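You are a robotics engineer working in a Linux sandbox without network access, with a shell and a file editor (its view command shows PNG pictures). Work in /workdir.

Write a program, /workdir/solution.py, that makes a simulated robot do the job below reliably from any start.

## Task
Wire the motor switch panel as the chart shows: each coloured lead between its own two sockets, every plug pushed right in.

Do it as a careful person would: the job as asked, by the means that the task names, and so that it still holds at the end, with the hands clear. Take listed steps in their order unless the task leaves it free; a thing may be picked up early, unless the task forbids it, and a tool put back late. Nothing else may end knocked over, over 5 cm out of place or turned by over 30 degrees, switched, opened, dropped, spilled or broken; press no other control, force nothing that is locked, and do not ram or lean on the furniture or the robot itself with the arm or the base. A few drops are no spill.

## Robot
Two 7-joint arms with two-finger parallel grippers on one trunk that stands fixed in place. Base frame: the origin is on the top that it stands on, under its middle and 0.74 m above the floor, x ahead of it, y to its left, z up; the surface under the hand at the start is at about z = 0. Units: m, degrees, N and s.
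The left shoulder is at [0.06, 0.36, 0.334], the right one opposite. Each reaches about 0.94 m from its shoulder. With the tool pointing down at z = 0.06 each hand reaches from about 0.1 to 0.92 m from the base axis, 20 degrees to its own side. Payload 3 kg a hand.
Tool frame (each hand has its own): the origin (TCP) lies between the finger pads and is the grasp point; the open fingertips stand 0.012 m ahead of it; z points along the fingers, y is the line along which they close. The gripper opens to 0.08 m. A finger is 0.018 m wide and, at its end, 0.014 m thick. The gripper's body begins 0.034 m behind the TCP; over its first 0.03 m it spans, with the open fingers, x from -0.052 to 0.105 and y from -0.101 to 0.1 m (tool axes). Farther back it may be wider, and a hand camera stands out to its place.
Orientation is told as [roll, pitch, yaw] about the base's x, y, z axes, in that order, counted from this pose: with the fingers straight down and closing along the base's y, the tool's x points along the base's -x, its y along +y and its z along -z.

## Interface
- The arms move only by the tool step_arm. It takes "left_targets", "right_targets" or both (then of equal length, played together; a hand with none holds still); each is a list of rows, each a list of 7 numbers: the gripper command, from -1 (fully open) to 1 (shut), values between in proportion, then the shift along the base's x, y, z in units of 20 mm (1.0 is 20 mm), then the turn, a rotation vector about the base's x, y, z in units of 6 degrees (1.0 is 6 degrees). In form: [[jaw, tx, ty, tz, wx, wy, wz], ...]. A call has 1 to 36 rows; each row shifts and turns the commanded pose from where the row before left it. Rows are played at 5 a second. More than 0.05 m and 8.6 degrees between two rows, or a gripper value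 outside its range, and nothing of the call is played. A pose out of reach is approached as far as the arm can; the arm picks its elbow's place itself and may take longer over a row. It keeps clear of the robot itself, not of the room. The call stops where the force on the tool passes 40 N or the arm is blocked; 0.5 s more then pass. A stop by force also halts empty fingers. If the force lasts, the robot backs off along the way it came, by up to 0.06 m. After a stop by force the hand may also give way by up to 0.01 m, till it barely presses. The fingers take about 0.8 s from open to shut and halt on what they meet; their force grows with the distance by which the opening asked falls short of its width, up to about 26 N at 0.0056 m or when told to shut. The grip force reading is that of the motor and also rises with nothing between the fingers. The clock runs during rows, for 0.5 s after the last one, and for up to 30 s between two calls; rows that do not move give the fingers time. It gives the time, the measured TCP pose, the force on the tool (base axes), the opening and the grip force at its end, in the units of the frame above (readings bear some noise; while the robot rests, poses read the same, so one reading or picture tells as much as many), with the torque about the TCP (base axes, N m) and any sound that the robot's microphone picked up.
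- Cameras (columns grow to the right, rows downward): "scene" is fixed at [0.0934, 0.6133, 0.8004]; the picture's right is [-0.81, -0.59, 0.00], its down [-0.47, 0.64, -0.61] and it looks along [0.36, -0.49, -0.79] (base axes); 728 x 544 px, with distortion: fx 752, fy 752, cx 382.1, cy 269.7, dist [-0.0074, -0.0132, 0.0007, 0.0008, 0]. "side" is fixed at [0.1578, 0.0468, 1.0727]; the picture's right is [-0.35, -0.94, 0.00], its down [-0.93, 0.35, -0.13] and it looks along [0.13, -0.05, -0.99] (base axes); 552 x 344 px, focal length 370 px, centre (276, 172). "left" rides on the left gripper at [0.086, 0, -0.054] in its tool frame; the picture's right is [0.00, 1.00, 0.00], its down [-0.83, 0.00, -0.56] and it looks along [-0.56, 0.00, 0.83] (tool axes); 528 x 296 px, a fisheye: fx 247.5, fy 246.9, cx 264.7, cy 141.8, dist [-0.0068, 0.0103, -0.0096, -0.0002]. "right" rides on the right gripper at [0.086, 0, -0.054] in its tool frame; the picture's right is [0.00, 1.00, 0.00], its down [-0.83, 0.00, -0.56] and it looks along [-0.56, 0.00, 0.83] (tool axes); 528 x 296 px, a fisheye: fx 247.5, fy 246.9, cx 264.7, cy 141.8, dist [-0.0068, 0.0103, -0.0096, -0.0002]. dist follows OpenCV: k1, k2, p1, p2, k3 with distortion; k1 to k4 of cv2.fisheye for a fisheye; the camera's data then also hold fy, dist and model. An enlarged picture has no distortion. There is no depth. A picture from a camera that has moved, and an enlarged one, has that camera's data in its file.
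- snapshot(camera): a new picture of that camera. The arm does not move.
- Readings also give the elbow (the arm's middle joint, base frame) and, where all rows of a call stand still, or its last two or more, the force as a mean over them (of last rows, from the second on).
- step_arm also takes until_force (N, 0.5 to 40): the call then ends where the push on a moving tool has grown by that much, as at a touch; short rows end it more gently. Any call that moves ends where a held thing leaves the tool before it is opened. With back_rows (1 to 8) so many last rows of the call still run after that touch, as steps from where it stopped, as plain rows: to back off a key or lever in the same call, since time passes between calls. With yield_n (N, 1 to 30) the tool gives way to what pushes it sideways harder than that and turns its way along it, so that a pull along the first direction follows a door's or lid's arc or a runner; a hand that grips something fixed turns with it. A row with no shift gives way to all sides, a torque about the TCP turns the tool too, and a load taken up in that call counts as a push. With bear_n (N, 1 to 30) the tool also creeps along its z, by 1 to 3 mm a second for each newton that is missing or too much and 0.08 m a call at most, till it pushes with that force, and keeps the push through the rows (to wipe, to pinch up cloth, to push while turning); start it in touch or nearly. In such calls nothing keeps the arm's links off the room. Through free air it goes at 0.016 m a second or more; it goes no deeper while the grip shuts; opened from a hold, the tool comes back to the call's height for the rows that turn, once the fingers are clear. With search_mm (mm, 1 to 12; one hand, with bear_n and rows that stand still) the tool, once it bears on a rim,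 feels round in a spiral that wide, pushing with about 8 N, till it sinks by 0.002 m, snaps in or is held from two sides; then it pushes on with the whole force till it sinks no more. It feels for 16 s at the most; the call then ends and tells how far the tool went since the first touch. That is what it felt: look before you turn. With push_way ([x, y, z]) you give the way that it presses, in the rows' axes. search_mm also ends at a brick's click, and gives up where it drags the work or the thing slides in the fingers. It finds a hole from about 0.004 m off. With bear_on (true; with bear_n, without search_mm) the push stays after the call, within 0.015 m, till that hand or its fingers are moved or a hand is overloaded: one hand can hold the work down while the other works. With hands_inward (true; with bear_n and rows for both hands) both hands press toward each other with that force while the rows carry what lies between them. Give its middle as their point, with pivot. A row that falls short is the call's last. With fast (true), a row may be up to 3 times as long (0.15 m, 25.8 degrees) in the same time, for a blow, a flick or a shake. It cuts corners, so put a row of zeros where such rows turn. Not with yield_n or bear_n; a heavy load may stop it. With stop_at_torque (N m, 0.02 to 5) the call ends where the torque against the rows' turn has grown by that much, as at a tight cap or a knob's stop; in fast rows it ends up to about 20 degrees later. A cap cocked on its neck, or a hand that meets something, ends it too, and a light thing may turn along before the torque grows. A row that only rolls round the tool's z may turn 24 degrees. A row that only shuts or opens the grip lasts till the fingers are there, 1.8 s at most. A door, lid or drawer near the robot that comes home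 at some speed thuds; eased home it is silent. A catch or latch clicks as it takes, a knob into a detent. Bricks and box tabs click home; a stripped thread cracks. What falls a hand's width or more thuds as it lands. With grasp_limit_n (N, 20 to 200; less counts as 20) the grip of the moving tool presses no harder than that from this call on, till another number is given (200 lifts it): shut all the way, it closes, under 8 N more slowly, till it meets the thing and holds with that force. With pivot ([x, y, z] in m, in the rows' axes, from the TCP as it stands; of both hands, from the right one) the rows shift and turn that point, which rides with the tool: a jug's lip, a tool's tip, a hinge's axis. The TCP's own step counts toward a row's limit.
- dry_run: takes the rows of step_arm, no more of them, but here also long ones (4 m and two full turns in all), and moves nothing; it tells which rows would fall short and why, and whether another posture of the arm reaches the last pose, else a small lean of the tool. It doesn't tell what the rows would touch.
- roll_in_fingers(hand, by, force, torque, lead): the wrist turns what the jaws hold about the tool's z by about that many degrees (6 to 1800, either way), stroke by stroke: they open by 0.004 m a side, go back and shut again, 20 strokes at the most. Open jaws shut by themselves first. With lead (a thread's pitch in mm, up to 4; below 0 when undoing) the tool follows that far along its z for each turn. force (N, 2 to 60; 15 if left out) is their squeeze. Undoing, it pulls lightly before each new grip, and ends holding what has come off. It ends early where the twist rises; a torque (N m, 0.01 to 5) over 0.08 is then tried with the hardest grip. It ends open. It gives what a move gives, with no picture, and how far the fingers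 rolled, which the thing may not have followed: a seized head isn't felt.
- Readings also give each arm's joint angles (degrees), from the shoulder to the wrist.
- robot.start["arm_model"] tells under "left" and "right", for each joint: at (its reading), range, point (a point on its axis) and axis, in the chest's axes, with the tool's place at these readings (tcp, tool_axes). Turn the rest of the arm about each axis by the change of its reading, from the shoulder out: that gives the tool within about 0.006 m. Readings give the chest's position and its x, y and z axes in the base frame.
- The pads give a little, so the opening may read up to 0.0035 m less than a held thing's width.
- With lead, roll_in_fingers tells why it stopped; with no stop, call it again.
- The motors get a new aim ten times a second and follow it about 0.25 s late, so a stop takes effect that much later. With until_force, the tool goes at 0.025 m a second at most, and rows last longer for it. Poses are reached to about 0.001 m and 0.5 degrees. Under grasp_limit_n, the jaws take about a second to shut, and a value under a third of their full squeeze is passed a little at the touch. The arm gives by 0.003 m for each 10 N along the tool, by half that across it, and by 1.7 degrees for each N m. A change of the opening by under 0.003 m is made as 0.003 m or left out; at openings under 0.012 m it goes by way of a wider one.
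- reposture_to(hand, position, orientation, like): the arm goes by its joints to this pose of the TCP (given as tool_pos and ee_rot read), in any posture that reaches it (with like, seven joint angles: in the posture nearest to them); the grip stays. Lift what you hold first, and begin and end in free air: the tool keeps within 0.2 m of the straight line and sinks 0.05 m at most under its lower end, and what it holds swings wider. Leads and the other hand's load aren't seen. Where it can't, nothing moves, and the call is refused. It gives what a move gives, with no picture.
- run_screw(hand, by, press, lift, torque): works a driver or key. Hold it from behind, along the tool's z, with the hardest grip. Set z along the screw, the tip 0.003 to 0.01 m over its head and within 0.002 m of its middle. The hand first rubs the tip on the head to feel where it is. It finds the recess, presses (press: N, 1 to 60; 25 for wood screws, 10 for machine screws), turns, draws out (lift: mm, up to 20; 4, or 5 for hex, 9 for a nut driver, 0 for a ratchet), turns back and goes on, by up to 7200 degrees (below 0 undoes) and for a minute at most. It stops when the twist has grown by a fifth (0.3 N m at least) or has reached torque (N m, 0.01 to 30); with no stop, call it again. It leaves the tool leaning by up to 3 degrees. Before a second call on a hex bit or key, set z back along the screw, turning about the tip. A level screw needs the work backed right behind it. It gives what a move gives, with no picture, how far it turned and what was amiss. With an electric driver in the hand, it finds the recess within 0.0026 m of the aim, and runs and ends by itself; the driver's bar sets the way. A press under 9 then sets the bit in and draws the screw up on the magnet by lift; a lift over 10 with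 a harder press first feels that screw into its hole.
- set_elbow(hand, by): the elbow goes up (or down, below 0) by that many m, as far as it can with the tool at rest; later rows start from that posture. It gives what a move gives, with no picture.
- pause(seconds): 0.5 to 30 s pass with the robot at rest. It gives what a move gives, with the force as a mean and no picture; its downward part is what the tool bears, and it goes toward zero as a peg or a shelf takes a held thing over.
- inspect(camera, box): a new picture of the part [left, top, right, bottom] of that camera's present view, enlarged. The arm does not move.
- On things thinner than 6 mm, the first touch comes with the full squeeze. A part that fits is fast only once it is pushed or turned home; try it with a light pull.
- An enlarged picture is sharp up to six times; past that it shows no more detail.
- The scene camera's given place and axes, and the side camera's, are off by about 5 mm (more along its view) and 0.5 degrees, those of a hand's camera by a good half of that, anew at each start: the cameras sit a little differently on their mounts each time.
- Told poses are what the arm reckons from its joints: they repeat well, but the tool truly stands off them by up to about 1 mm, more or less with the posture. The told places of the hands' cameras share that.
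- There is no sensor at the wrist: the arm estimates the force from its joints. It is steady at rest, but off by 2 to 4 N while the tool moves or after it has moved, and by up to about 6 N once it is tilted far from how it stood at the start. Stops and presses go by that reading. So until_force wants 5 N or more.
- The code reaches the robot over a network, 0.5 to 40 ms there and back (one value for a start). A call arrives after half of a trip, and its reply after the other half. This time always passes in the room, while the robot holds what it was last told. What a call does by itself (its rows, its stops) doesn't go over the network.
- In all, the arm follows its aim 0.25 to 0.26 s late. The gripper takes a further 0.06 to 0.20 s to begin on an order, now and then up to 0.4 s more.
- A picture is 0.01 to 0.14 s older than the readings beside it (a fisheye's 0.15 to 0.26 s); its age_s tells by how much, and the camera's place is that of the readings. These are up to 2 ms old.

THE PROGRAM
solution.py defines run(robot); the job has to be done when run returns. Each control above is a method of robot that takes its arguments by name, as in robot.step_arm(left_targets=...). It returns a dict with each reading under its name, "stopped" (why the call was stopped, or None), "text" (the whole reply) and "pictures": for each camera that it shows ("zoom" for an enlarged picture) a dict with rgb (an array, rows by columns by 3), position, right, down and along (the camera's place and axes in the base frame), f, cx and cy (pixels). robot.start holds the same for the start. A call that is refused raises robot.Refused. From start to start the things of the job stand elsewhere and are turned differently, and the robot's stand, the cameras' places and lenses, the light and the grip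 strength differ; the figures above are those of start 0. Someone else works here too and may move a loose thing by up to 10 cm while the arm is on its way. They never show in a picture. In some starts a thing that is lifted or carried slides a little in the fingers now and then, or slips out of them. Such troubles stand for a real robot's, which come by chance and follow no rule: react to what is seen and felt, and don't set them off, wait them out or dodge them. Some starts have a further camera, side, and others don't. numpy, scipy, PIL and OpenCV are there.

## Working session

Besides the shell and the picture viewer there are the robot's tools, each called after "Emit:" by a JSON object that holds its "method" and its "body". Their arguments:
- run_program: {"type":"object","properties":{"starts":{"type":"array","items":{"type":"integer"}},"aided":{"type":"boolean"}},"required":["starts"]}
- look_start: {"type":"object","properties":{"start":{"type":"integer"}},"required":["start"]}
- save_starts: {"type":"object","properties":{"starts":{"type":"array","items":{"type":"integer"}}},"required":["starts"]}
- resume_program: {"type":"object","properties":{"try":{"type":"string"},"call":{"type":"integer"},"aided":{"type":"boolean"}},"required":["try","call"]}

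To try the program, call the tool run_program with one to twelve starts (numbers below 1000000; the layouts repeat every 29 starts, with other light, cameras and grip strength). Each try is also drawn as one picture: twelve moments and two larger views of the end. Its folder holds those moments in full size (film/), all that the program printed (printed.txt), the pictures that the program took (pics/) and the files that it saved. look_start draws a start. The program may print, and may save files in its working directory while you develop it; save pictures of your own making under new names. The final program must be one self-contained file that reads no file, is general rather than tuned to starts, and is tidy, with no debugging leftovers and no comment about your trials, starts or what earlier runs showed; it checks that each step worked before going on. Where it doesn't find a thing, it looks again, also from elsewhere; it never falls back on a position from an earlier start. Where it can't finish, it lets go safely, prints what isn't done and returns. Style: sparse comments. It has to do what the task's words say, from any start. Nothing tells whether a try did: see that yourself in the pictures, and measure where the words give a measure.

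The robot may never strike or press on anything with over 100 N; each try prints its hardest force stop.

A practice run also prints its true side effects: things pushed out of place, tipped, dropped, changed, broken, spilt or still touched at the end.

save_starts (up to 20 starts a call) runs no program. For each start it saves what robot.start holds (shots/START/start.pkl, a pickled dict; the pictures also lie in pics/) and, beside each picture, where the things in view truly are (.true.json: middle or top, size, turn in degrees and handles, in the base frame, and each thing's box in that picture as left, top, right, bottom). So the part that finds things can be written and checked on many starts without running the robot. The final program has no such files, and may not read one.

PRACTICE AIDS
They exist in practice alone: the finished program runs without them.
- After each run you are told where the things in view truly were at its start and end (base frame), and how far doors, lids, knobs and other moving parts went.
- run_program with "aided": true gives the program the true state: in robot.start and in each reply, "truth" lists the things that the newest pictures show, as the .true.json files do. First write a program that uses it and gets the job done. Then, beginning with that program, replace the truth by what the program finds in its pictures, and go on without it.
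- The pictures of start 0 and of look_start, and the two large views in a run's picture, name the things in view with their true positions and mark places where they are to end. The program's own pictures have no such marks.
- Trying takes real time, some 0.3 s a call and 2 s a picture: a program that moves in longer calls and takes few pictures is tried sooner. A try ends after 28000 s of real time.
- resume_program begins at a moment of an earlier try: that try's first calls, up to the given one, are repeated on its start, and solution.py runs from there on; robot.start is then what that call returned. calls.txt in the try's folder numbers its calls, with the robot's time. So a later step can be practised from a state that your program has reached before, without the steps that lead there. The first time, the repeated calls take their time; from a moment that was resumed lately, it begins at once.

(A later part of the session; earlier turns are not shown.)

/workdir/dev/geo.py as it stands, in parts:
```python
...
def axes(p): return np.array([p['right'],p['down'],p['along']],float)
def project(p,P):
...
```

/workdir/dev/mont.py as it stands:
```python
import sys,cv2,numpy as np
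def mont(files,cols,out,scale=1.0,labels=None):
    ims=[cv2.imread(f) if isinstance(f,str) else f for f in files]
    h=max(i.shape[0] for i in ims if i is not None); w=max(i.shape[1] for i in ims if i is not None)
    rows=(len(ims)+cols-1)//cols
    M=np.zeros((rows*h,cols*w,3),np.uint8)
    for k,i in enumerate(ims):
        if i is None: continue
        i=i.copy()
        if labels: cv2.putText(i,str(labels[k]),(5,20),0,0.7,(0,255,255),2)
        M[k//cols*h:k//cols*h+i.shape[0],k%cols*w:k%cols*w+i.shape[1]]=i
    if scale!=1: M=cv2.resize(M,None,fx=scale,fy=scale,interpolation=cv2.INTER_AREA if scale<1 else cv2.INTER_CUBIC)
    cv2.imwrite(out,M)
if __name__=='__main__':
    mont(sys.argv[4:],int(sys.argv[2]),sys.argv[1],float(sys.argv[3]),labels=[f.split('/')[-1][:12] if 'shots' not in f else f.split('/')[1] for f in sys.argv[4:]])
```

View /workdir/tmp/a.png

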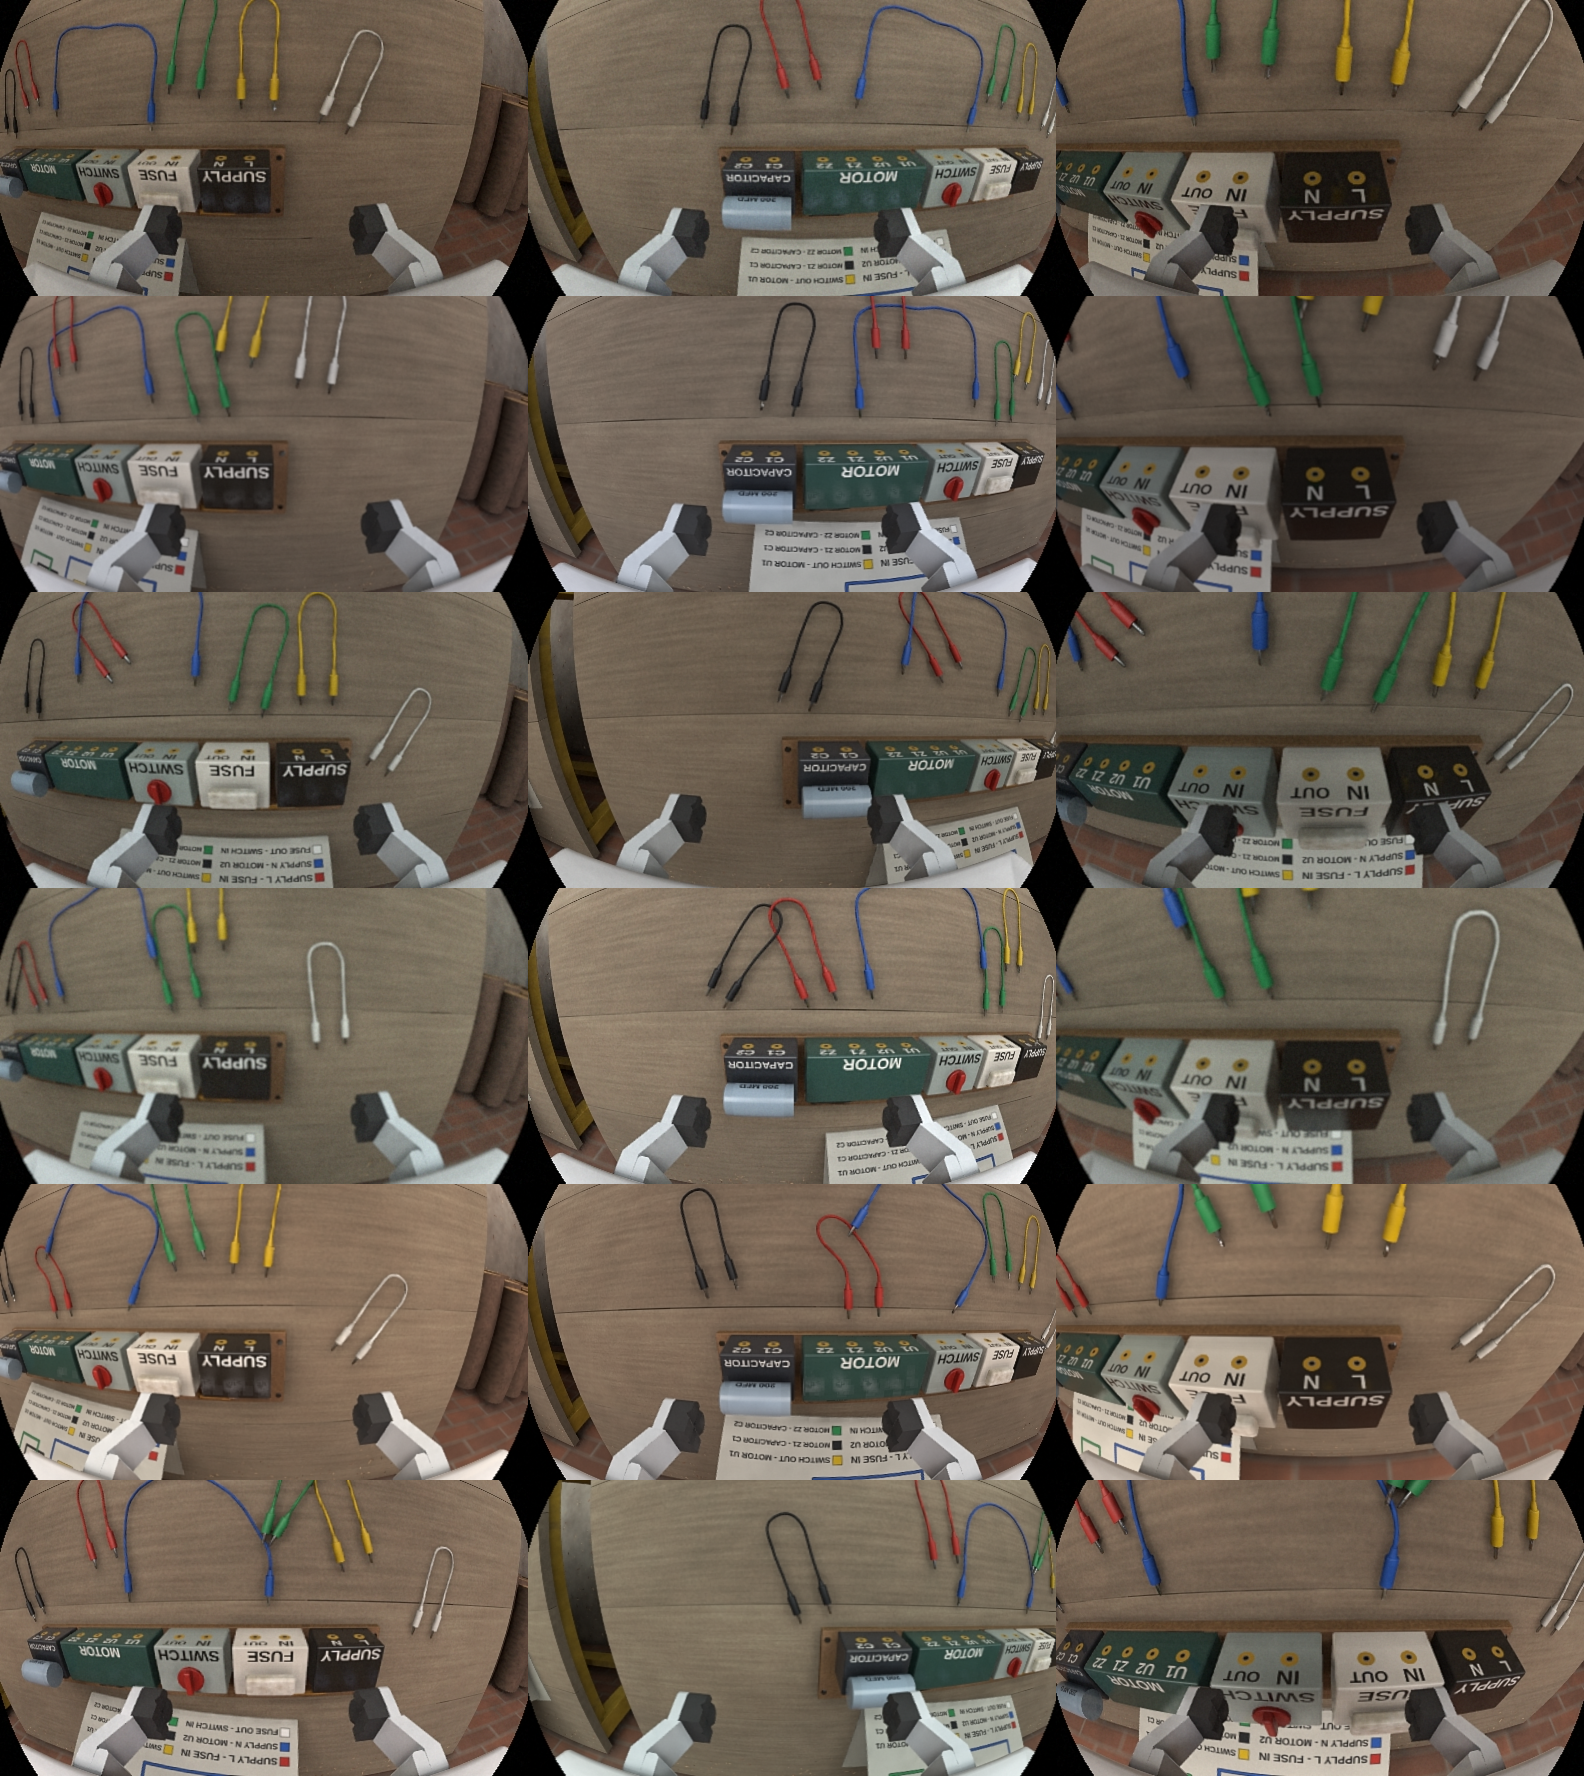

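View /workdir/start0/pics/000_scene.png

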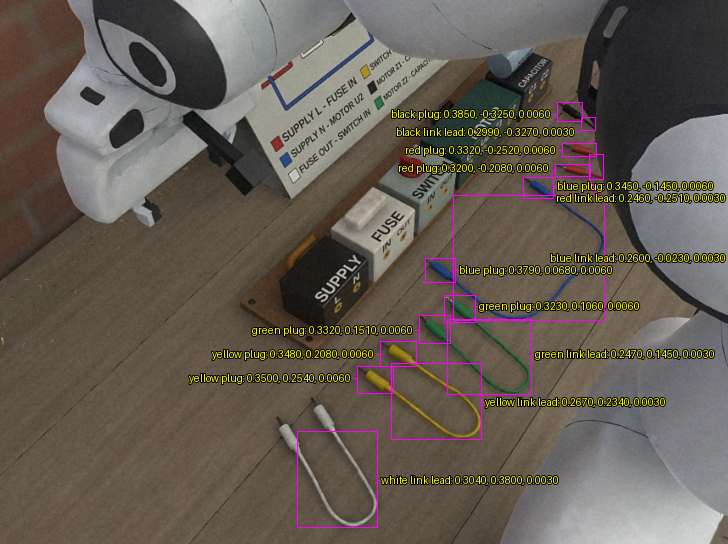

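```bash
cd /workdir; cat > tmp/fing2.py <<'E'
import sys; sys.path.insert(0,'dev')
from geo import *; from mont import mont
from scipy.spatial.transform import Rotation as Rot
np.set_printoptions(precision=2,suppress=True,linewidth=160)
R0=np.diag([-1.,1,-1])
def rot(rpy): return Rot.from_euler('xyz',rpy,degrees=True).as_matrix()@R0
def rect(p,pos,R,side,w,s=0.0002):
    y=side*(w/2+np.arange(-100,200)*s); z=np.arange(-200,150)*s
    Q=np.stack([np.full((len(z),len(y)),0.009),y[None]+0*z[:,None],z[:,None]+0*y[None]],-1)@R.T+pos
    uv=project(p,Q).astype(np.float32)
    return cv2.remap(p['rgb'],uv[...,0],uv[...,1],cv2.INTER_CUBIC)
ims=[]
for s in range(0,12):
    r=pickle.load(open(f'shots/{s}/start.pkl','rb'))
    for h in('left','right'):
        p=r['pictures'][h]; pos=np.array(r[h+'_tool_pos']); R=rot(r[h+'_ee_rot'])
        ims+=[rect(p,pos,R,sd,r[h+'_gripper_width'])[...,::-1] for sd in(-1,1)]
mont(ims[:24],6,'tmp/a.png',0.8)
E
python3 tmp/fing2.py
```

```text
(no output)
```

View /workdir/tmp/a.png

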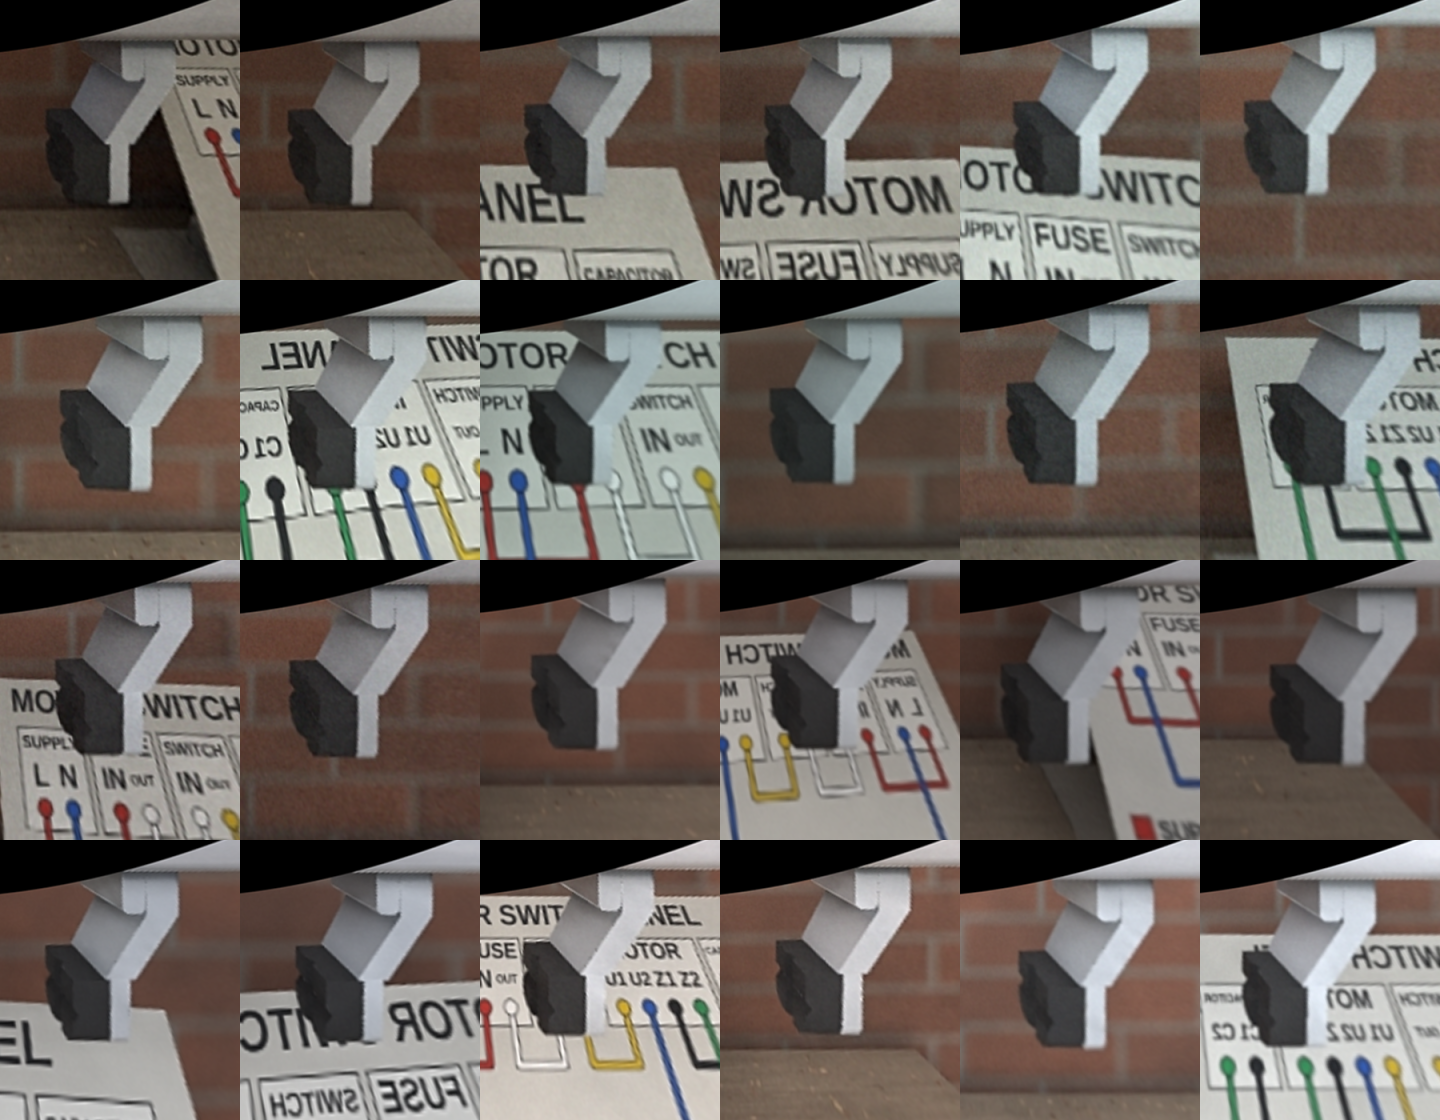

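```bash
cd /workdir; cat >> tmp/fing2.py <<'E'
ims=[]
for s in range(29):
    r=pickle.load(open(f'shots/{s}/start.pkl','rb'))
    for h in('left','right'):
        p=r['pictures'][h]; pos=np.array(r[h+'_tool_pos']); R=rot(r[h+'_ee_rot'])
        ims+=[cv2.cvtColor(rect(p,pos,R,sd,0.08),cv2.COLOR_RGB2GRAY).astype(np.float32) for sd in(-1,1)]
T=ims[1][140:245,95:155]; mask=np.ones_like(T)
sh=[]
for im in ims:
    m=cv2.matchTemplate(im,T,cv2.TM_CCOEFF_NORMED); m=m[100:180,55:135]; j,l=np.unravel_index(m.argmax(),m.shape); sh.append((l+55-95,j+100-140))
sh=np.array(sh); mean=sh.mean(0); print(mean*0.2,sh.std(0)*0.2, sh[0::2].mean(0)*.2, sh[1::2].mean(0)*.2)
al=[cv2.warpAffine(im,np.float32([[1,0,mean[0]-d[0]],[0,1,mean[1]-d[1]]]),im.shape[::-1]) for im,d in zip(ims,sh)]
A=np.mean(al,0)
M=cv2.cvtColor(cv2.resize(A.astype(np.uint8),None,fx=3,fy=3,interpolation=cv2.INTER_CUBIC),cv2.COLOR_GRAY2BGR)
for u in range(0,900,75): cv2.line(M,(u+1,0),(u+1,1050),(0,0,255),1); cv2.putText(M,'%d'%(u/15-20),(u+2,12),0,0.4,(0,255,255))
for v in range(0,1050,75): cv2.line(M,(0,v+1),(900,v+1),(0,0,255),1); cv2.putText(M,'%d'%(v/15-40),(2,v-2),0,0.4,(0,255,255))
cv2.imwrite('tmp/a.png',M)
for z in range(-15,12,1):
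    row=A[200+z*5]; g=np.diff(row); i=g[70:155].argmax()+70; a,b,c=g[i-1:i+2]; print(z,round((i+0.5-100+0.5*(a-c)/(a-2*b+c))/5,2),end=' | ')
E
python3 tmp/fing2.py
```

```text
[ 1.15 -1.42] [2.7  2.77] [ 1.16 -1.43] [ 1.14 -1.42]
-15 -1.11 | -14 -0.52 | -13 0.41 | -12 1.37 | -11 2.36 | -10 3.35 | -9 4.33 | -8 5.31 | -7 6.31 | -6 7.4 | -5 9.09 | -4 9.12 | -3 9.11 | -2 9.13 | -1 9.13 | 0 9.12 | 1 9.11 | 2 9.11 | 3 9.09 | 4 9.08 | 5 9.07 | 6 9.07 | 7 9.06 | 8 9.05 | 9 8.97 | 10 8.79 | 11 -2.15 | 
```

View /workdir/tmp/a.png

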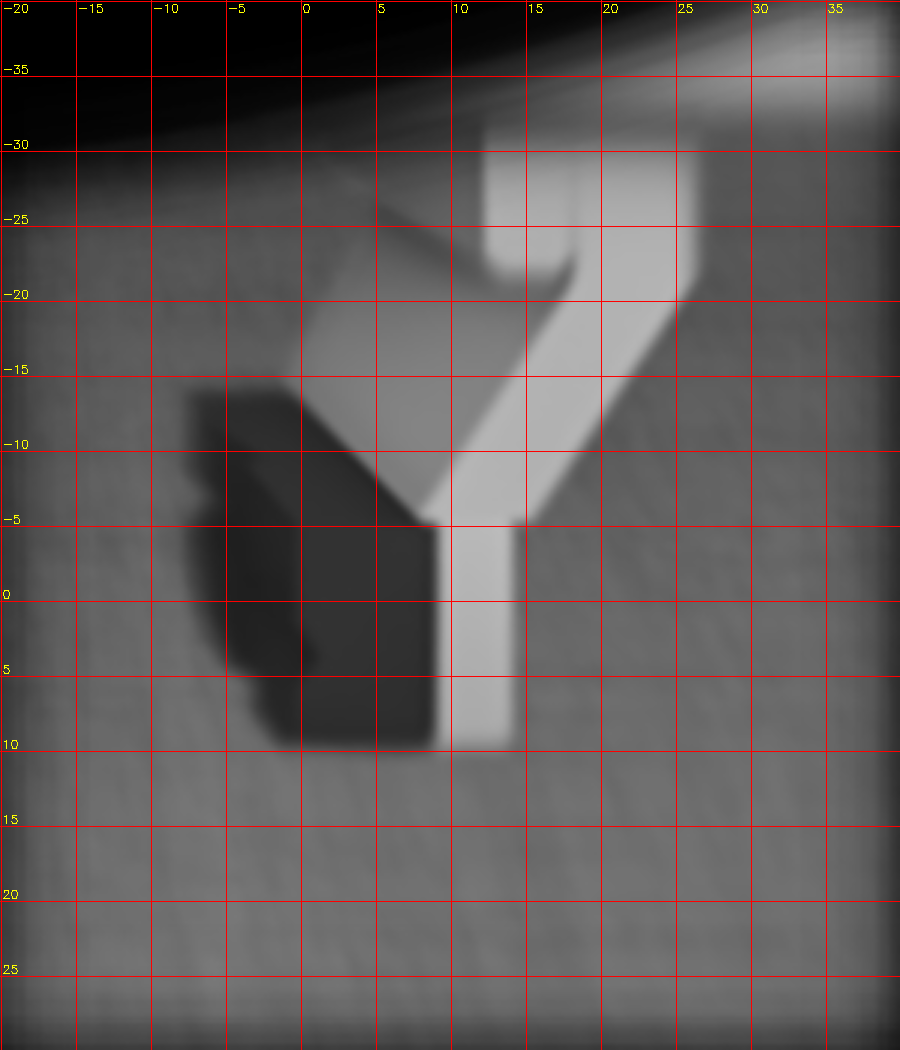

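```bash
cd /workdir; python3 - <<'E'
import sys; sys.path.insert(0,'dev')
from geo import *
from scipy.spatial.transform import Rotation as Rot
np.set_printoptions(precision=2,suppress=True,linewidth=160)
R0=np.diag([-1.,1,-1])
def rot(rpy): return Rot.from_euler('xyz',rpy,degrees=True).as_matrix()@R0
for s in range(4):
    r=pickle.load(open(f'shots/{s}/start.pkl','rb'))
    for h in('left','right'):
        p=r['pictures'][h]; pos=np.array(r[h+'_tool_pos']); R=rot(r[h+'_ee_rot'])
        print(s,h,(p['position']-pos)@R*1000,p['along']@R*100,p['right']@R*100)
L=pickle.load(open(f'runs/009_start4/log.pkl','rb'))
for t,r in L:
    for c,p in r['pictures'].items():
        if c=='zoom': continue
        st=r['state']; pos=np.array(st[c+'_tool_pos']); R=rot(st[c+'_ee_rot'])
        print(t,c,(p['position']-pos)@R*1000,p['along']@R*100,p['right']@R*100, r.get(c+'_tool_pos'),pos)
print(L[0][1].keys(), L[0][1]['pictures']['left'].keys()); print(L[0][1]['text']); print(L[0][1]['state'].keys()); print(L[5][1]['pictures']['zoom'].keys())
print([ (t['name'],t['centre']) for t in L[2][1]['truth']])
r=pickle.load(open(f'shots/0/start.pkl','rb')); print(r.keys()); print(r['arm_model']['right'])
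E
```

```text
0 left [ 84.9   0.1 -53.7] [-56.15  -0.05  82.76] [  0.   100.     0.07]
0 right [ 85.8    0.65 -54.  ] [-56.27  -0.06  82.67] [  0.06 100.     0.1 ]
1 left [ 86.69   0.45 -53.65] [-56.16  -0.18  82.74] [ -0.2  100.     0.08]
1 right [ 87.2   0.3 -54.1] [-56.21  -0.17  82.71] [ -0.16 100.     0.09]
2 left [ 87.01   0.46 -53.95] [-56.27  -0.02  82.67] [ -0.17 100.    -0.09]
2 right [ 86.89  -0.5  -54.25] [-56.31  -0.02  82.63] [ -0.13 100.    -0.06]
3 left [ 86.6   -0.85 -53.8 ] [-56.29   0.1   82.65] [  0.15 100.    -0.03]
3 right [ 85.81  -0.95 -53.95] [-56.23   0.21  82.7 ] [  0.16 100.    -0.16]
survey left [ 86.51   0.31 -54.  ] [-56.24   0.06  82.68] [ -0.25 100.    -0.24] None [0.37 0.24 0.27]
survey right [ 86.68  -0.19 -53.57] [-56.24  -0.02  82.69] [ -0.24 100.    -0.14] None [ 0.37 -0.24  0.27]
panel left [ 86.83   0.26 -54.18] [-56.29  -0.15  82.66] [ -0.37 100.    -0.06] None [0.36 0.19 0.14]
panel right [ 87.08  -0.36 -54.18] [-56.28  -0.22  82.66] [ -0.29 100.     0.05] None [ 0.36 -0.21  0.14]
near left [ 86.52   0.65 -53.95] [-56.24  -0.09  82.69] [ -0.25 100.    -0.07] None [0.33 0.23 0.1 ]
near right [ 86.71  -0.16 -54.2 ] [-56.25  -0.15  82.68] [ -0.35 100.    -0.07] None [ 0.34 -0.2   0.1 ]
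chart right [ 86.84  -0.4  -54.38] [-56.25  -0.14  82.69] [ -0.23 100.     0.02] None [ 0.42 -0.1   0.27]
survey0 left [ 87.02   0.2  -53.96] [-56.23  -0.12  82.7 ] [ -0.38 100.    -0.11] None [0.36 0.3  0.27]
dict_keys(['stopped', 'text', 'taken', 'truth', 'pictures', 'state']) dict_keys(['position', 'right', 'down', 'along', 'f', 'cx', 'cy', 'fy', 'dist', 'model', 'age_s', 'rgb'])
taken
dict_keys(['stopped', 'time_s', 'left_tool_pos', 'left_ee_rot', 'left_force', 'left_mean force', 'left_ft_torque', 'left_gripper_width', 'left_gripper_force', 'left_joint angles', 'left_elbow', 'right_tool_pos', 'right_ee_rot', 'right_force', 'right_mean force', 'right_ft_torque', 'right_gripper_width', 'right_gripper_force', 'right_joint angles', 'right_elbow', "left joints allow a turn about the tool's z of", "right joints allow a turn about the tool's z of", 'chest position', 'chest axes'])
dict_keys(['position', 'right', 'down', 'along', 'f', 'cx', 'cy', 'age_s', 'rgb'])
[('yellow link lead', [0.214, 0.219, 0.003]), ('yellow plug', [0.299, 0.223, 0.006]), ('yellow plug', [0.29, 0.178, 0.006]), ('green link lead', [0.292, 0.142, 0.003]), ('green plug', [0.368, 0.181, 0.006]), ('green plug', [0.377, 0.136, 0.006]), ('blue link lead', [0.255, -0.051, 0.003]), ('blue plug', [0.344, 0.068, 0.006]), ('blue plug', [0.369, -0.146, 0.006]), ('red link lead', [0.198, -0.109, 0.004]), ('red plug', [0.279, -0.08, 0.006]), ('red plug', [0.281, -0.126, 0.006]), ('black link lead', [0.282, -0.241, 0.003]), ('black plug', [0.367, -0.236, 0.006]), ('black plug', [0.358, -0.281, 0.006]), ('white link lead', [0.249, 0.319, 0.003])]
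dict_keys(['stopped', 'text', 'time_s', 'left_tool_pos', 'left_ee_rot', 'left_force', 'left_ft_torque', 'left_gripper_width', 'left_gripper_force', 'left_joint angles', 'left_elbow', 'right_tool_pos', 'right_ee_rot', 'right_force', 'right_ft_torque', 'right_gripper_width', 'right_gripper_force', 'right_joint angles', 'right_elbow', 'chest position', 'chest axes', 'pictures', 'arm_model'])
{'at': [15.45, 10.85, 5.29, 99.79, -1.07, 69.35, 20.94], 'range': [[-164.0, 164.0], [-99.0, 99.0], [-164.0, 164.0], [6.0, 174.0], [-164.0, 164.0], [-33.0, 179.0], [-209.0, 119.0]], 'point': [[0.06, -0.36, 0.0], [0.06, -0.36, 0.0], [0.1174, -0.3441, 0.3104], [0.1931, -0.3153, 0.2949], [0.5563, -0.1774, 0.237], [0.5563, -0.1774, 0.237], [0.6385, -0.1458, 0.1301]], 'axis': [[0.0, 0.0, 1.0], [-0.2664, 0.9639, 0.0], [0.1815, 0.0502, 0.9821], [-0.3525, 0.9356, 0.0174], [0.8738, 0.3357, -0.3518], [-0.3587, 0.9335, -0.0001], [0.0008, 0.0002, -1.0]], 'slides': [False, False, False, False, False, False, False], 'tcp': [0.6386, -0.1458, 0.0301], 'tool_axes': [[-1.0, -0.0014, -0.0008], [-0.0014, 1.0, 0.0002], [0.0008, 0.0002, -1.0]]}
```

```bash
cd /workdir; python3 - <<'E'
import sys; sys.path.insert(0,'dev')
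from geo import *; from mont import mont
ims=[]
for s in (0,4,5,7,8,16,19,24,25,26,27,28):
    L=pickle.load(open(f'runs/009_start{s}/log.pkl','rb'))
    ims.append(L[8][1]['pictures']['right']['rgb'][::-1,::-1,::-1])
mont(ims,3,'tmp/a.png',1.0)
import json,glob
for s in range(29):
    T={}
    for f in glob.glob(f'shots/{s}/pics/*.true.json'):
        for t in json.load(open(f))['things']:
            if 'plug' not in t['name'] and 'lead' not in t['name']: T[t['name']]=t
    print(s,[(k,v['centre'],v.get('size'),v.get('yaw')) for k,v in T.items()])
E
```

```text
0 []
1 []
2 []
3 []
4 []
5 []
6 []
7 []
8 []
9 []
10 []
11 []
12 []
13 []
14 []
15 []
16 []
17 []
18 []
19 []
20 []
21 []
22 []
23 []
24 []
25 []
26 []
27 []
28 []
```

View /workdir/tmp/a.png

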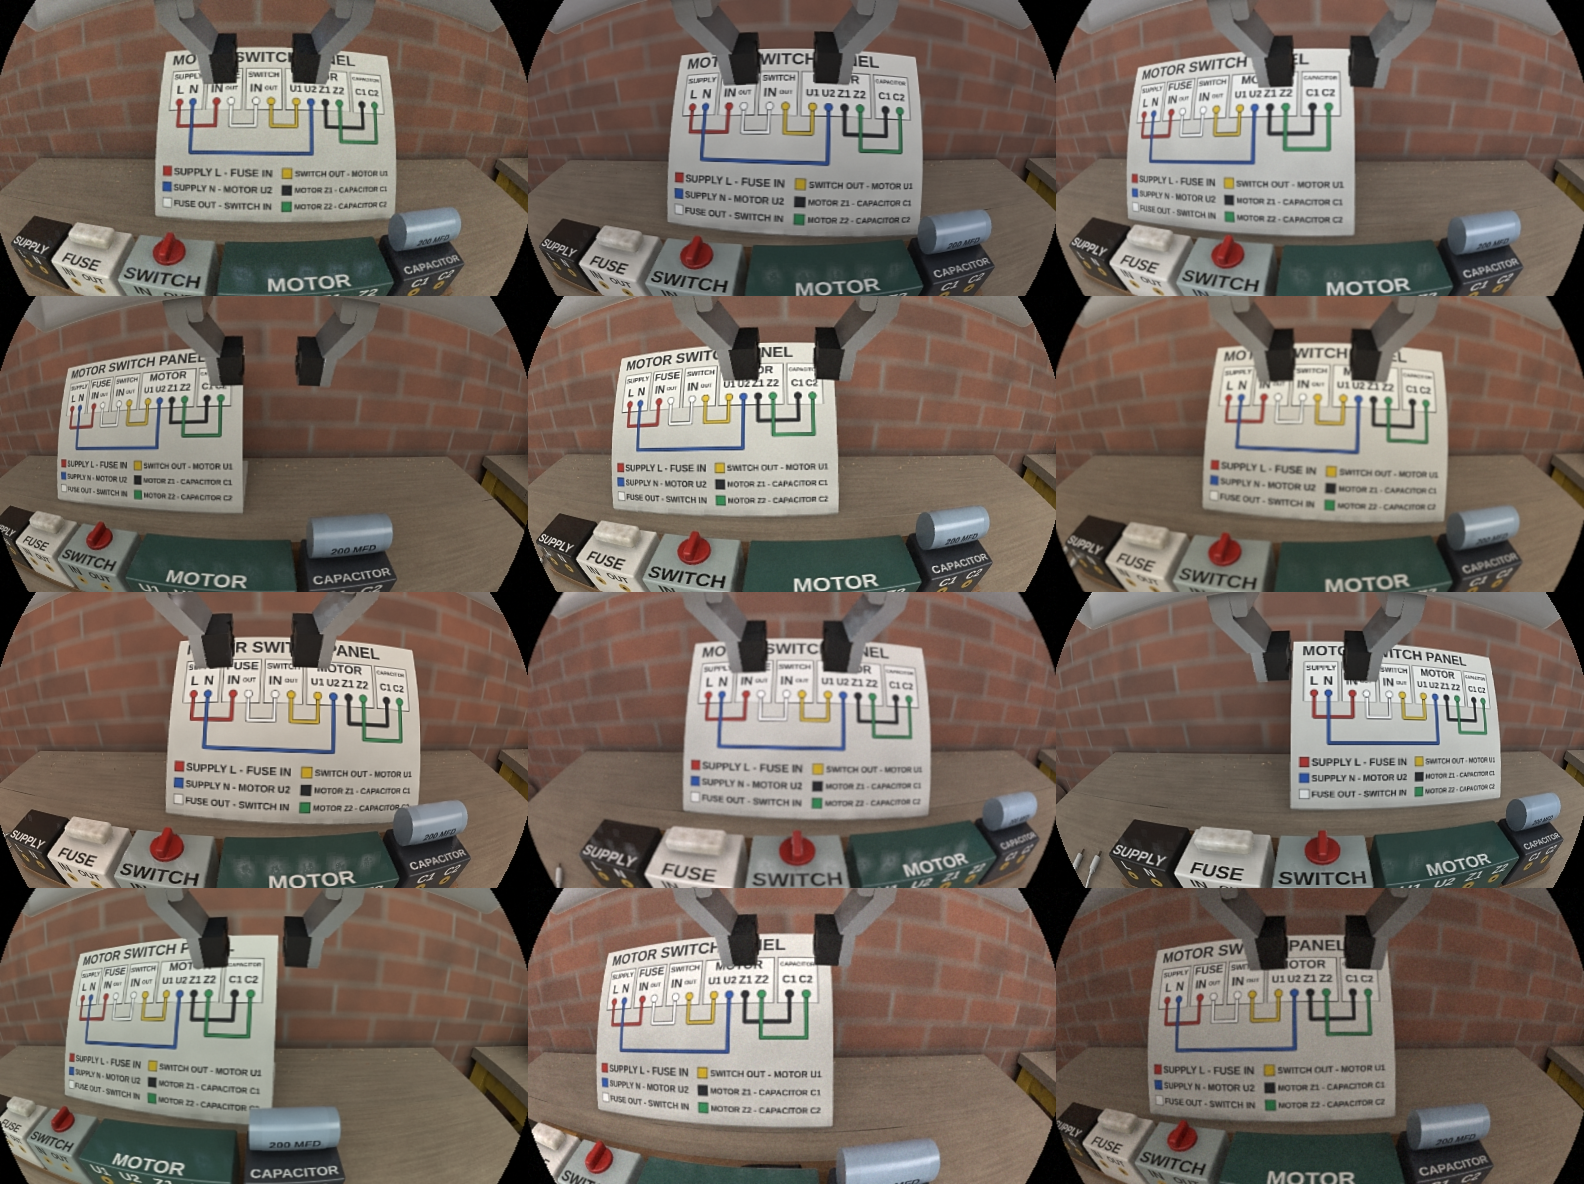

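```bash
mkdir -p /workdir/src; cd /workdir; cat > src/a_head.py <<'E'
"""Wires the motor switch panel: reads the chart, then plugs in one lead after another."""
from itertools import combinations

import cv2
import numpy as np
from scipy import ndimage
from scipy.spatial.transform import Rotation

HANDS = ("left", "right")
COLOURS = ("red", "blue", "white", "yellow", "black", "green")
UP = np.array([0.0, 0.0, 1.0])

# Sockets from left to right, measured along the panel from its middle.
SOCKETS = np.array([261, 223, 159, 121, 57, 19, -45, -83, -121, -159, -223, -261]) / 1000
SOCKET_Z = 0.050
PANEL_HALF = 0.315
PANEL_DEPTH = 0.11

# A plug along its axis, from its middle: pin tip, barrel front and rear, end of the cone.
TIP, FRONT, REAR, TAIL = 0.026, 0.010, -0.016, -0.026
BARREL, PIN, CABLE = 0.006, 0.002, 0.002


class Trouble(Exception):
    """A step did not work out; the job goes on from a fresh look."""


def unit(angle):
    return np.array([np.cos(angle), np.sin(angle), 0.0])


def wrap(angle):
    return (angle + np.pi) % (2 * np.pi) - np.pi


def attitude(yaw=0.0, pitch=0.0, roll=0.0):
    """Tool axes as columns. A pitch below zero points the fingers forward."""
    return Rotation.from_euler("xyz", [roll, pitch, yaw]).as_matrix() @ np.diag([-1.0, 1.0, -1.0])


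def lattice(*axes):
    return np.stack(np.meshgrid(*axes, indexing="ij"), -1)


def search(score, centre, span, steps, rounds=3):
    """Coarse-to-fine grid search for the best score; returns the parameters and that score."""
    centre, span, steps = np.array(centre, float), np.array(span, float), np.array(steps)
    for _ in range(rounds):
        grid = lattice(*[np.linspace(c - s, c + s, n) for c, s, n in zip(centre, span, steps)])
        grid = grid.reshape(-1, len(centre))
        values = np.concatenate([score(grid[i:i + 2000]) for i in range(0, len(grid), 2000)])
        centre = grid[values.argmax()]
        span = 2 * span / np.maximum(steps - 1, 1)
        steps = np.minimum(steps, 7)
    return centre, values.max()


class View:
    """A picture with its camera."""

    def __init__(self, picture, shift=0.0):
        self.rgb = picture["rgb"].astype(np.float32)
        self.origin = np.array(picture["position"], float) + shift
        self.axes = np.array([picture["right"], picture["down"], picture["along"]], float)
        self.focal = np.array([picture["f"], picture.get("fy", picture["f"])], float)
        self.centre = np.array([picture["cx"], picture["cy"]], float)
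        self.fisheye = picture["dist"] if picture.get("model") == "fisheye" else None

    def project(self, points):
        q = ((points - self.origin) @ self.axes.T).astype(np.float32)
        if self.fisheye is None:
            scale = 1 / np.maximum(q[..., 2], 1e-4)
        else:
            radius = np.hypot(q[..., 0], q[..., 1]) + 1e-9
            angle = np.minimum(np.arctan2(radius, q[..., 2]), 1.3)
            scale = angle * (1 + angle ** 2 * np.polyval(self.fisheye[::-1], angle ** 2)) / radius
        return q[..., :2] * scale[..., None] * self.focal + self.centre

    def sample(self, image, points, outside=0.0):
        """Values of an image of this view at points in space."""
        uv = self.project(points).astype(np.float32)
        flat = uv.reshape(-1, 2)
        padded = np.resize(flat, (len(flat) // 1000 + 1, 1000, 2))
        values = cv2.remap(image, padded, None, cv2.INTER_LINEAR, borderValue=(outside,) * 4)
        return values.reshape(-1, *image.shape[2:])[:len(flat)].reshape(*uv.shape[:-1], *image.shape[2:])


E
cat > src/b_calib.py <<'E'
def camera_offset(view, position, axes):
    """The camera's mounting error in tool axes, from the edges of the fully open fingers."""
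    # Edges in mm (outward from the pad, along the tool), with the brighter side on their left.
    edges = [((9.1, -4), (9.1, 8), 8), ((0.4, -13), (6.3, -7), 8), ((14.1, 8), (14.1, -4), 3),
             ((17, -19.5), (9, -7), -3), ((25.5, -20.1), (16, -6.2), -3),
             ((7.5, 9.9), (0, 9.9), 3), ((10, 9.9), (13.3, 9.9), 2)]
    marks = []
    for a, b, count in edges:
        along = np.subtract(b, a)
        normal = np.sign(count) * np.array([along[1], -along[0]]) / np.linalg.norm(along)
        marks += [[p + 0.6 * normal, p - 0.6 * normal] for p in np.linspace(a, b, abs(count))]
    marks = np.array(marks) / 1000
    points = np.concatenate([np.stack([np.full(marks.shape[:2], 0.009), side * (0.04 + marks[..., 0]),
                                       marks[..., 1]], -1) for side in (-1, 1)])
    grey = cv2.GaussianBlur(view.rgb.mean(2), (0, 0), 0.8)
    grey /= np.median(grey)

    def contrast(offsets):
        level = view.sample(grey, (points - offsets[:, None, None]) @ axes.T + position)
        return np.tanh(2 * (level[..., 0] - level[..., 1])).mean(1)

    return search(contrast, [0, 0, 0], [0.011] * 3, [23] * 3)


E
cat > src/c_panel.py <<'E'
class Panel:
    """Frame of the panel: u runs into its face, v along it to the left, z stays z."""

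    def __init__(self, x, y, yaw):
        self.origin, self.yaw = np.array([x, y, 0.0]), yaw
        self.inward, self.left = unit(yaw), unit(yaw + np.pi / 2)
        self.axes = np.array([self.inward, self.left, UP])

    def place(self, uvz):
        return self.origin + np.asarray(uvz) @ self.axes

    def local(self, points):
        return (points - self.origin) @ self.axes.T


def table_colour(view):
    """Median colour of the table top in front of the robot."""
    spots = lattice(np.arange(0.18, 0.40, 0.005), np.arange(-0.45, 0.45, 0.005), [0.0]).reshape(-1, 3)
    colours = view.sample(view.rgb, spots)
    return np.median(colours[colours.sum(1) > 60], 0)


def goldness(view, table):
    rgb = cv2.GaussianBlur(view.rgb, (0, 0), 0.6) / table * np.float32([1.0, 0.87, 0.73])
    return np.clip((np.minimum(rgb[..., 0], 1.2 * rgb[..., 1]) - rgb[..., 2]) / (rgb.mean(2) + 0.3), 0, 0.6)


def ring_score(view, gold, centres, yaw=0.0):
    """How much each point looks like the middle of a socket's gold ring."""
    turns = np.linspace(0, 2 * np.pi, 10, endpoint=False)[:, None]
    circle = np.cos(turns) * unit(yaw + np.pi / 2) + np.sin(turns) * UP
    ring, around = (view.sample(gold, centres[..., None, :] + r * circle) for r in (0.0052, 0.0105))
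    return ring.mean(-1) - ring.std(-1) - around.mean(-1) - 0.4 * view.sample(gold, centres)


def find_panel(views):
    """Fits the row of twelve rings; returns None unless nearly all of them are seen."""
    step = 0.002
    xs, ys = np.arange(0.32, 0.62, step), np.arange(-0.6, 0.6, step)
    golds = [goldness(view, table_colour(view)) for view in views]
    spots = lattice(xs, ys, [SOCKET_Z])[:, :, 0]
    rings = np.max([ring_score(view, gold, spots) for view, gold in zip(views, golds)], 0)
    rings = np.clip(ndimage.maximum_filter(rings, 3), 0, 0.15)

    def sockets(poses):
        x, y, yaw = poses.T[..., None]
        return np.stack([x - SOCKETS * np.sin(yaw), y + SOCKETS * np.cos(yaw), 0 * x * SOCKETS + SOCKET_Z], -1)

    def rough(poses):
        cells = (sockets(poses)[..., :2] - [xs[0], ys[0]]) / step
        return ndimage.map_coordinates(rings, np.moveaxis(cells, -1, 0), order=0).sum(1)

    def fits(poses):
        return np.max([ring_score(view, gold, sockets(poses), pose[2]) for view, gold in zip(views, golds)], 0)

    pose, _ = search(rough, [0.46, 0, 0], [0.12, 0.3, 0.3], [61, 151, 41], rounds=1)
    pose, _ = search(lambda poses: np.maximum(fits(poses), 0).sum(1), pose, [0.006, 0.006, 0.02], [11] * 3)
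    return Panel(*pose) if (fits(pose[None]) > 0.03).sum() >= 11 else None


E
cat > src/d_chart.py <<'E'
def read_chart(view, panel):
    """Follows lines across the chart's wires and returns {colour: its two sockets}, or None."""
    heights, widths = np.arange(0.36, 0.06, -0.001), np.arange(0.42, -0.42, -0.001)
    picture = view.sample(view.rgb, panel.place(lattice([0.25], widths, heights)[0].swapaxes(0, 1)))
    paper = cv2.blur(cv2.morphologyEx(picture, cv2.MORPH_CLOSE, np.ones((25, 25), np.uint8)), (15, 15))
    card = paper.min(2) > 0.72 * np.percentile(paper.min(2), 97)
    red, green, blue = np.moveaxis(picture / (paper + 1), -1, 0)
    inks = {"red": red - np.maximum(green, blue) > 0.17,
            "blue": blue - np.maximum(red, green) > 0.12,
            "yellow": np.minimum(red, green) - blue > 0.25,
            "green": green - np.maximum(red, blue) > 0.07}
    inks["red"] &= ~inks["yellow"]
    coloured = ndimage.binary_dilation(np.any(list(inks.values()), 0), iterations=2)
    inks["black"] = (np.maximum(np.maximum(red, green), blue) < 0.5) & ~coloured
    columns, votes = np.arange(len(widths)), []
    for slope in np.arange(-0.1, 0.11, 0.02):
        for row in range(0, len(heights), 2):
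            rows = np.clip(row + slope * (columns - columns.mean()), 0, len(heights) - 1).astype(int)
            wires = []
            for colour, ink in inks.items():
                ends = np.flatnonzero(np.diff(np.r_[0, (ink & card)[rows, columns], 0]))
                runs = [(a + b) / 2 for a, b in ends.reshape(-1, 2) if 2 <= b - a <= 16]
                if len(runs) != 2:
                    break
                wires += [(at, colour) for at in runs]
            else:
                votes += match_terminals(sorted(wires))
    best = max(votes, key=votes.count, default=None)
    if best is None or votes.count(best) < max(4, 0.7 * len(votes)):
        return None
    return {colour: [i for i, c in enumerate(best) if c == colour] for colour in COLOURS}


def match_terminals(wires):
    """Spreads ten inked wires over the twelve terminals; the two left over take the white one."""
    at, found = np.array([w[0] for w in wires]), []
    for blank in combinations(range(12), 2):
        spacing = np.delete(SOCKETS, blank)
        error = np.polyval(np.polyfit(spacing, at, 2), spacing) - at
        if np.abs(error).max() < 0.012 * np.ptp(at):
            colours = iter(w[1] for w in wires)
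            found.append(tuple("white" if i in blank else next(colours) for i in range(12)))
    return found if len(found) == 1 else []


E
cat > dev/ld.py <<'E'
import sys,glob,pickle,time; sys.path.insert(0,'/workdir/dev')
from mont import mont
exec(''.join(open(f).read() for f in sorted(glob.glob('/workdir/src/*.py'))))
np.set_printoptions(precision=2,suppress=True,linewidth=170)
def rot(rpy): return attitude(*np.radians(rpy)[::-1])
S9=(0,4,5,7,8,16,19,24,25,26,27,28)
def save(f,rgb): cv2.imwrite(f,np.ascontiguousarray(np.clip(rgb,0,255).astype(np.uint8)[...,::-1]) if rgb.ndim==3 else np.clip(rgb,0,255).astype(np.uint8))
def bgr(rgb): return np.ascontiguousarray(np.clip(rgb,0,255).astype(np.uint8)[...,::-1])
def load9(s):
    L=pickle.load(open(f'/workdir/runs/009_start{s}/log.pkl','rb')); off={}
    def tool(k,h): st=L[k][1]['state']; return np.array(st[h+'_tool_pos']),rot(st[h+'_ee_rot'])
    for k,h in enumerate(HANDS): off[h]=camera_offset(View(L[k][1]['pictures'][h]),*tool(k,h))[0]
    def view(k):
        h=list(L[k][1]['pictures'])[0]; return View(L[k][1]['pictures'][h],tool(k,h)[1]@off[h])
    return L,view,tool,off
E
cat > tmp/t.py <<'E'
exec(open('dev/ld.py').read())
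for s in S9:
    L,view,tool,off=load9(s)
    o=[]
    for k in (0,2,9,1,3):
        h=list(L[k][1]['pictures'])[0]; t=time.time(); x,sc=camera_offset(View(L[k][1]['pictures'][h]),*tool(k,h)); o.append(f'{x*1000} {sc:.2f}')
    print(s,*o,round(time.time()-t,2))
    t=time.time(); P=find_panel([view(2),view(3)]); t1=time.time()-t
    P2=find_panel([view(0),view(1)])
    t=time.time(); ch=read_chart(view(8),P or Panel(.43,0,0))
    print('   ',P and (P.origin*1000,round(np.degrees(P.yaw),2)),P2 and (P2.origin*1000,round(np.degrees(P2.yaw),2)),round(t1,1),ch and list(ch.values()),round(time.time()-t,1))
E
python3 tmp/t.py
```

```text
0 [ 2.11  0.   -2.33] 0.71 [ 1.67  0.22 -2.78] 0.60 [ 1.22 -2.67 -8.33] 0.15 [ 4.44  0.22 -2.33] 0.70 [ 4.11 -0.11 -2.22] 0.64 0.22
    (array([429.33, -40.27,   0.  ]), np.float64(0.05)) None 0.5 [[0, 2], [1, 7], [3, 4], [5, 6], [8, 10], [9, 11]] 0.4
4 [-3.11 -4.    1.78] 0.68 [-3.78 -3.56  2.11] 0.57 [12.11  9.67  9.22] 0.16 [ 0.11 -1.44 -0.67] 0.71 [-0.22 -1.   -0.11] 0.61 0.2
    (array([429.33, -41.73,   0.  ]), np.float64(-0.03)) None 0.5 [[0, 2], [1, 7], [3, 4], [5, 6], [8, 10], [9, 11]] 0.4
5 [ 1.78 -2.22 -0.11] 0.69 [ 1.33 -2.33  0.67] 0.55 [-5.56 -1.78  4.  ] 0.12 [ 0.22  2.56 -2.  ] 0.69 [ 0.11  1.89 -2.11] 0.63 0.2
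    (array([429.07, -41.2 ,   0.  ]), np.float64(-0.15)) None 0.5 [[0, 2], [1, 7], [3, 4], [5, 6], [8, 10], [9, 11]] 0.5
7 [ 2.22 -0.22  2.  ] 0.70 [ 1.56 -0.67  1.67] 0.61 [ 0.44  1.56 10.67] 0.10 [ 4.67  3.22 -5.33] 0.70 [ 5.  3. -6.] 0.57 0.2
    (array([428.4,  58.8,   0. ]), np.float64(0.41)) None 0.5 [[0, 2], [1, 7], [3, 4], [5, 6], [8, 10], [9, 11]] 0.2
8 [ 2.22 -1.11 -2.56] 0.66 [ 1.78 -0.78 -2.89] 0.50 [-10.    10.44  -8.11] 0.08 [ 0.33 -2.11  0.67] 0.70 [-0.33 -2.11  0.67] 0.61 0.19
    (array([428.93, -40.93,   0.  ]), np.float64(0.2)) None 0.5 [[0, 2], [1, 7], [3, 4], [5, 6], [8, 10], [9, 11]] 0.4
16 [-1.78 -2.56  6.67] 0.68 [-2.56 -2.67  6.78] 0.51 [ 9.   -7.67  5.78] 0.15 [-1.56  0.78 -0.11] 0.68 [-1.56  0.89 -0.11] 0.60 0.2
    (array([428.8 , -40.27,   0.  ]), np.float64(0.03)) None 0.5 [[0, 2], [1, 7], [3, 4], [5, 6], [8, 10], [9, 11]] 0.4
19 [-0.89  0.44  1.22] 0.72 [-1.    0.22  1.11] 0.59 [11.11  7.    2.33] 0.17 [-0.78  0.89  5.44] 0.71 [-1.    0.67  5.78] 0.64 0.21
    (array([429.07, -41.33,   0.  ]), np.float64(-0.05)) None 0.5 [[0, 2], [1, 7], [3, 4], [5, 6], [8, 10], [9, 11]] 0.4
24 [-2.67 -0.22  1.67] 0.64 [-2.78 -0.22  2.  ] 0.58 [10.67  0.89  1.44] 0.15 [1.44 2.33 1.33] 0.66 [1.11 2.56 1.11] 0.56 0.2
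    None None 0.5 [[0, 2], [1, 7], [3, 4], [5, 6], [8, 10], [9, 11]] 0.4
25 [ 1.78  2.   -1.  ] 0.66 [ 1.56  1.78 -0.78] 0.56 [-10.    11.89   6.11] 0.16 [ 2.   -0.78 -4.78] 0.68 [ 1.67 -0.44 -4.56] 0.63 0.2
    (array([ 428.53, -140.93,    0.  ]), np.float64(-0.2)) None 0.5 [[0, 2], [1, 7], [3, 4], [5, 6], [8, 10], [9, 11]] 0.4
26 [-2.11  0.67  2.44] 0.66 [-2.22  1.22  2.11] 0.63 [  7.11   0.22 -11.56] 0.12 [ 3.33 -3.78 -0.56] 0.71 [ 3.   -4.22  0.  ] 0.55 0.2
    (array([428.8 , 108.67,   0.  ]), np.float64(-0.05)) None 0.5 [[0, 2], [1, 7], [3, 4], [5, 6], [8, 10], [9, 11]] 0.2
27 [3.11 3.11 0.67] 0.69 [3.11 3.   0.11] 0.53 [-8.    1.89  5.  ] 0.10 [ 3.22 -1.67  1.67] 0.73 [ 3.11 -1.67  1.56] 0.55 0.21
    (array([378.93,  58.8 ,   0.  ]), np.float64(0.1)) None 0.6 [[0, 2], [1, 7], [3, 4], [5, 6], [8, 10], [9, 11]] 0.4
28 [-4.    1.33  0.78] 0.71 [-4.11  1.44  1.11] 0.59 [ 3.78 -2.11 -6.78] 0.10 [-2.33 -0.67  3.  ] 0.67 [-2.44 -0.67  3.22] 0.55 0.2
    (array([430.4 ,   8.53,   0.  ]), np.float64(-0.28)) None 0.5 [[0, 2], [1, 7], [3, 4], [5, 6], [8, 10], [9, 11]] 0.5
```

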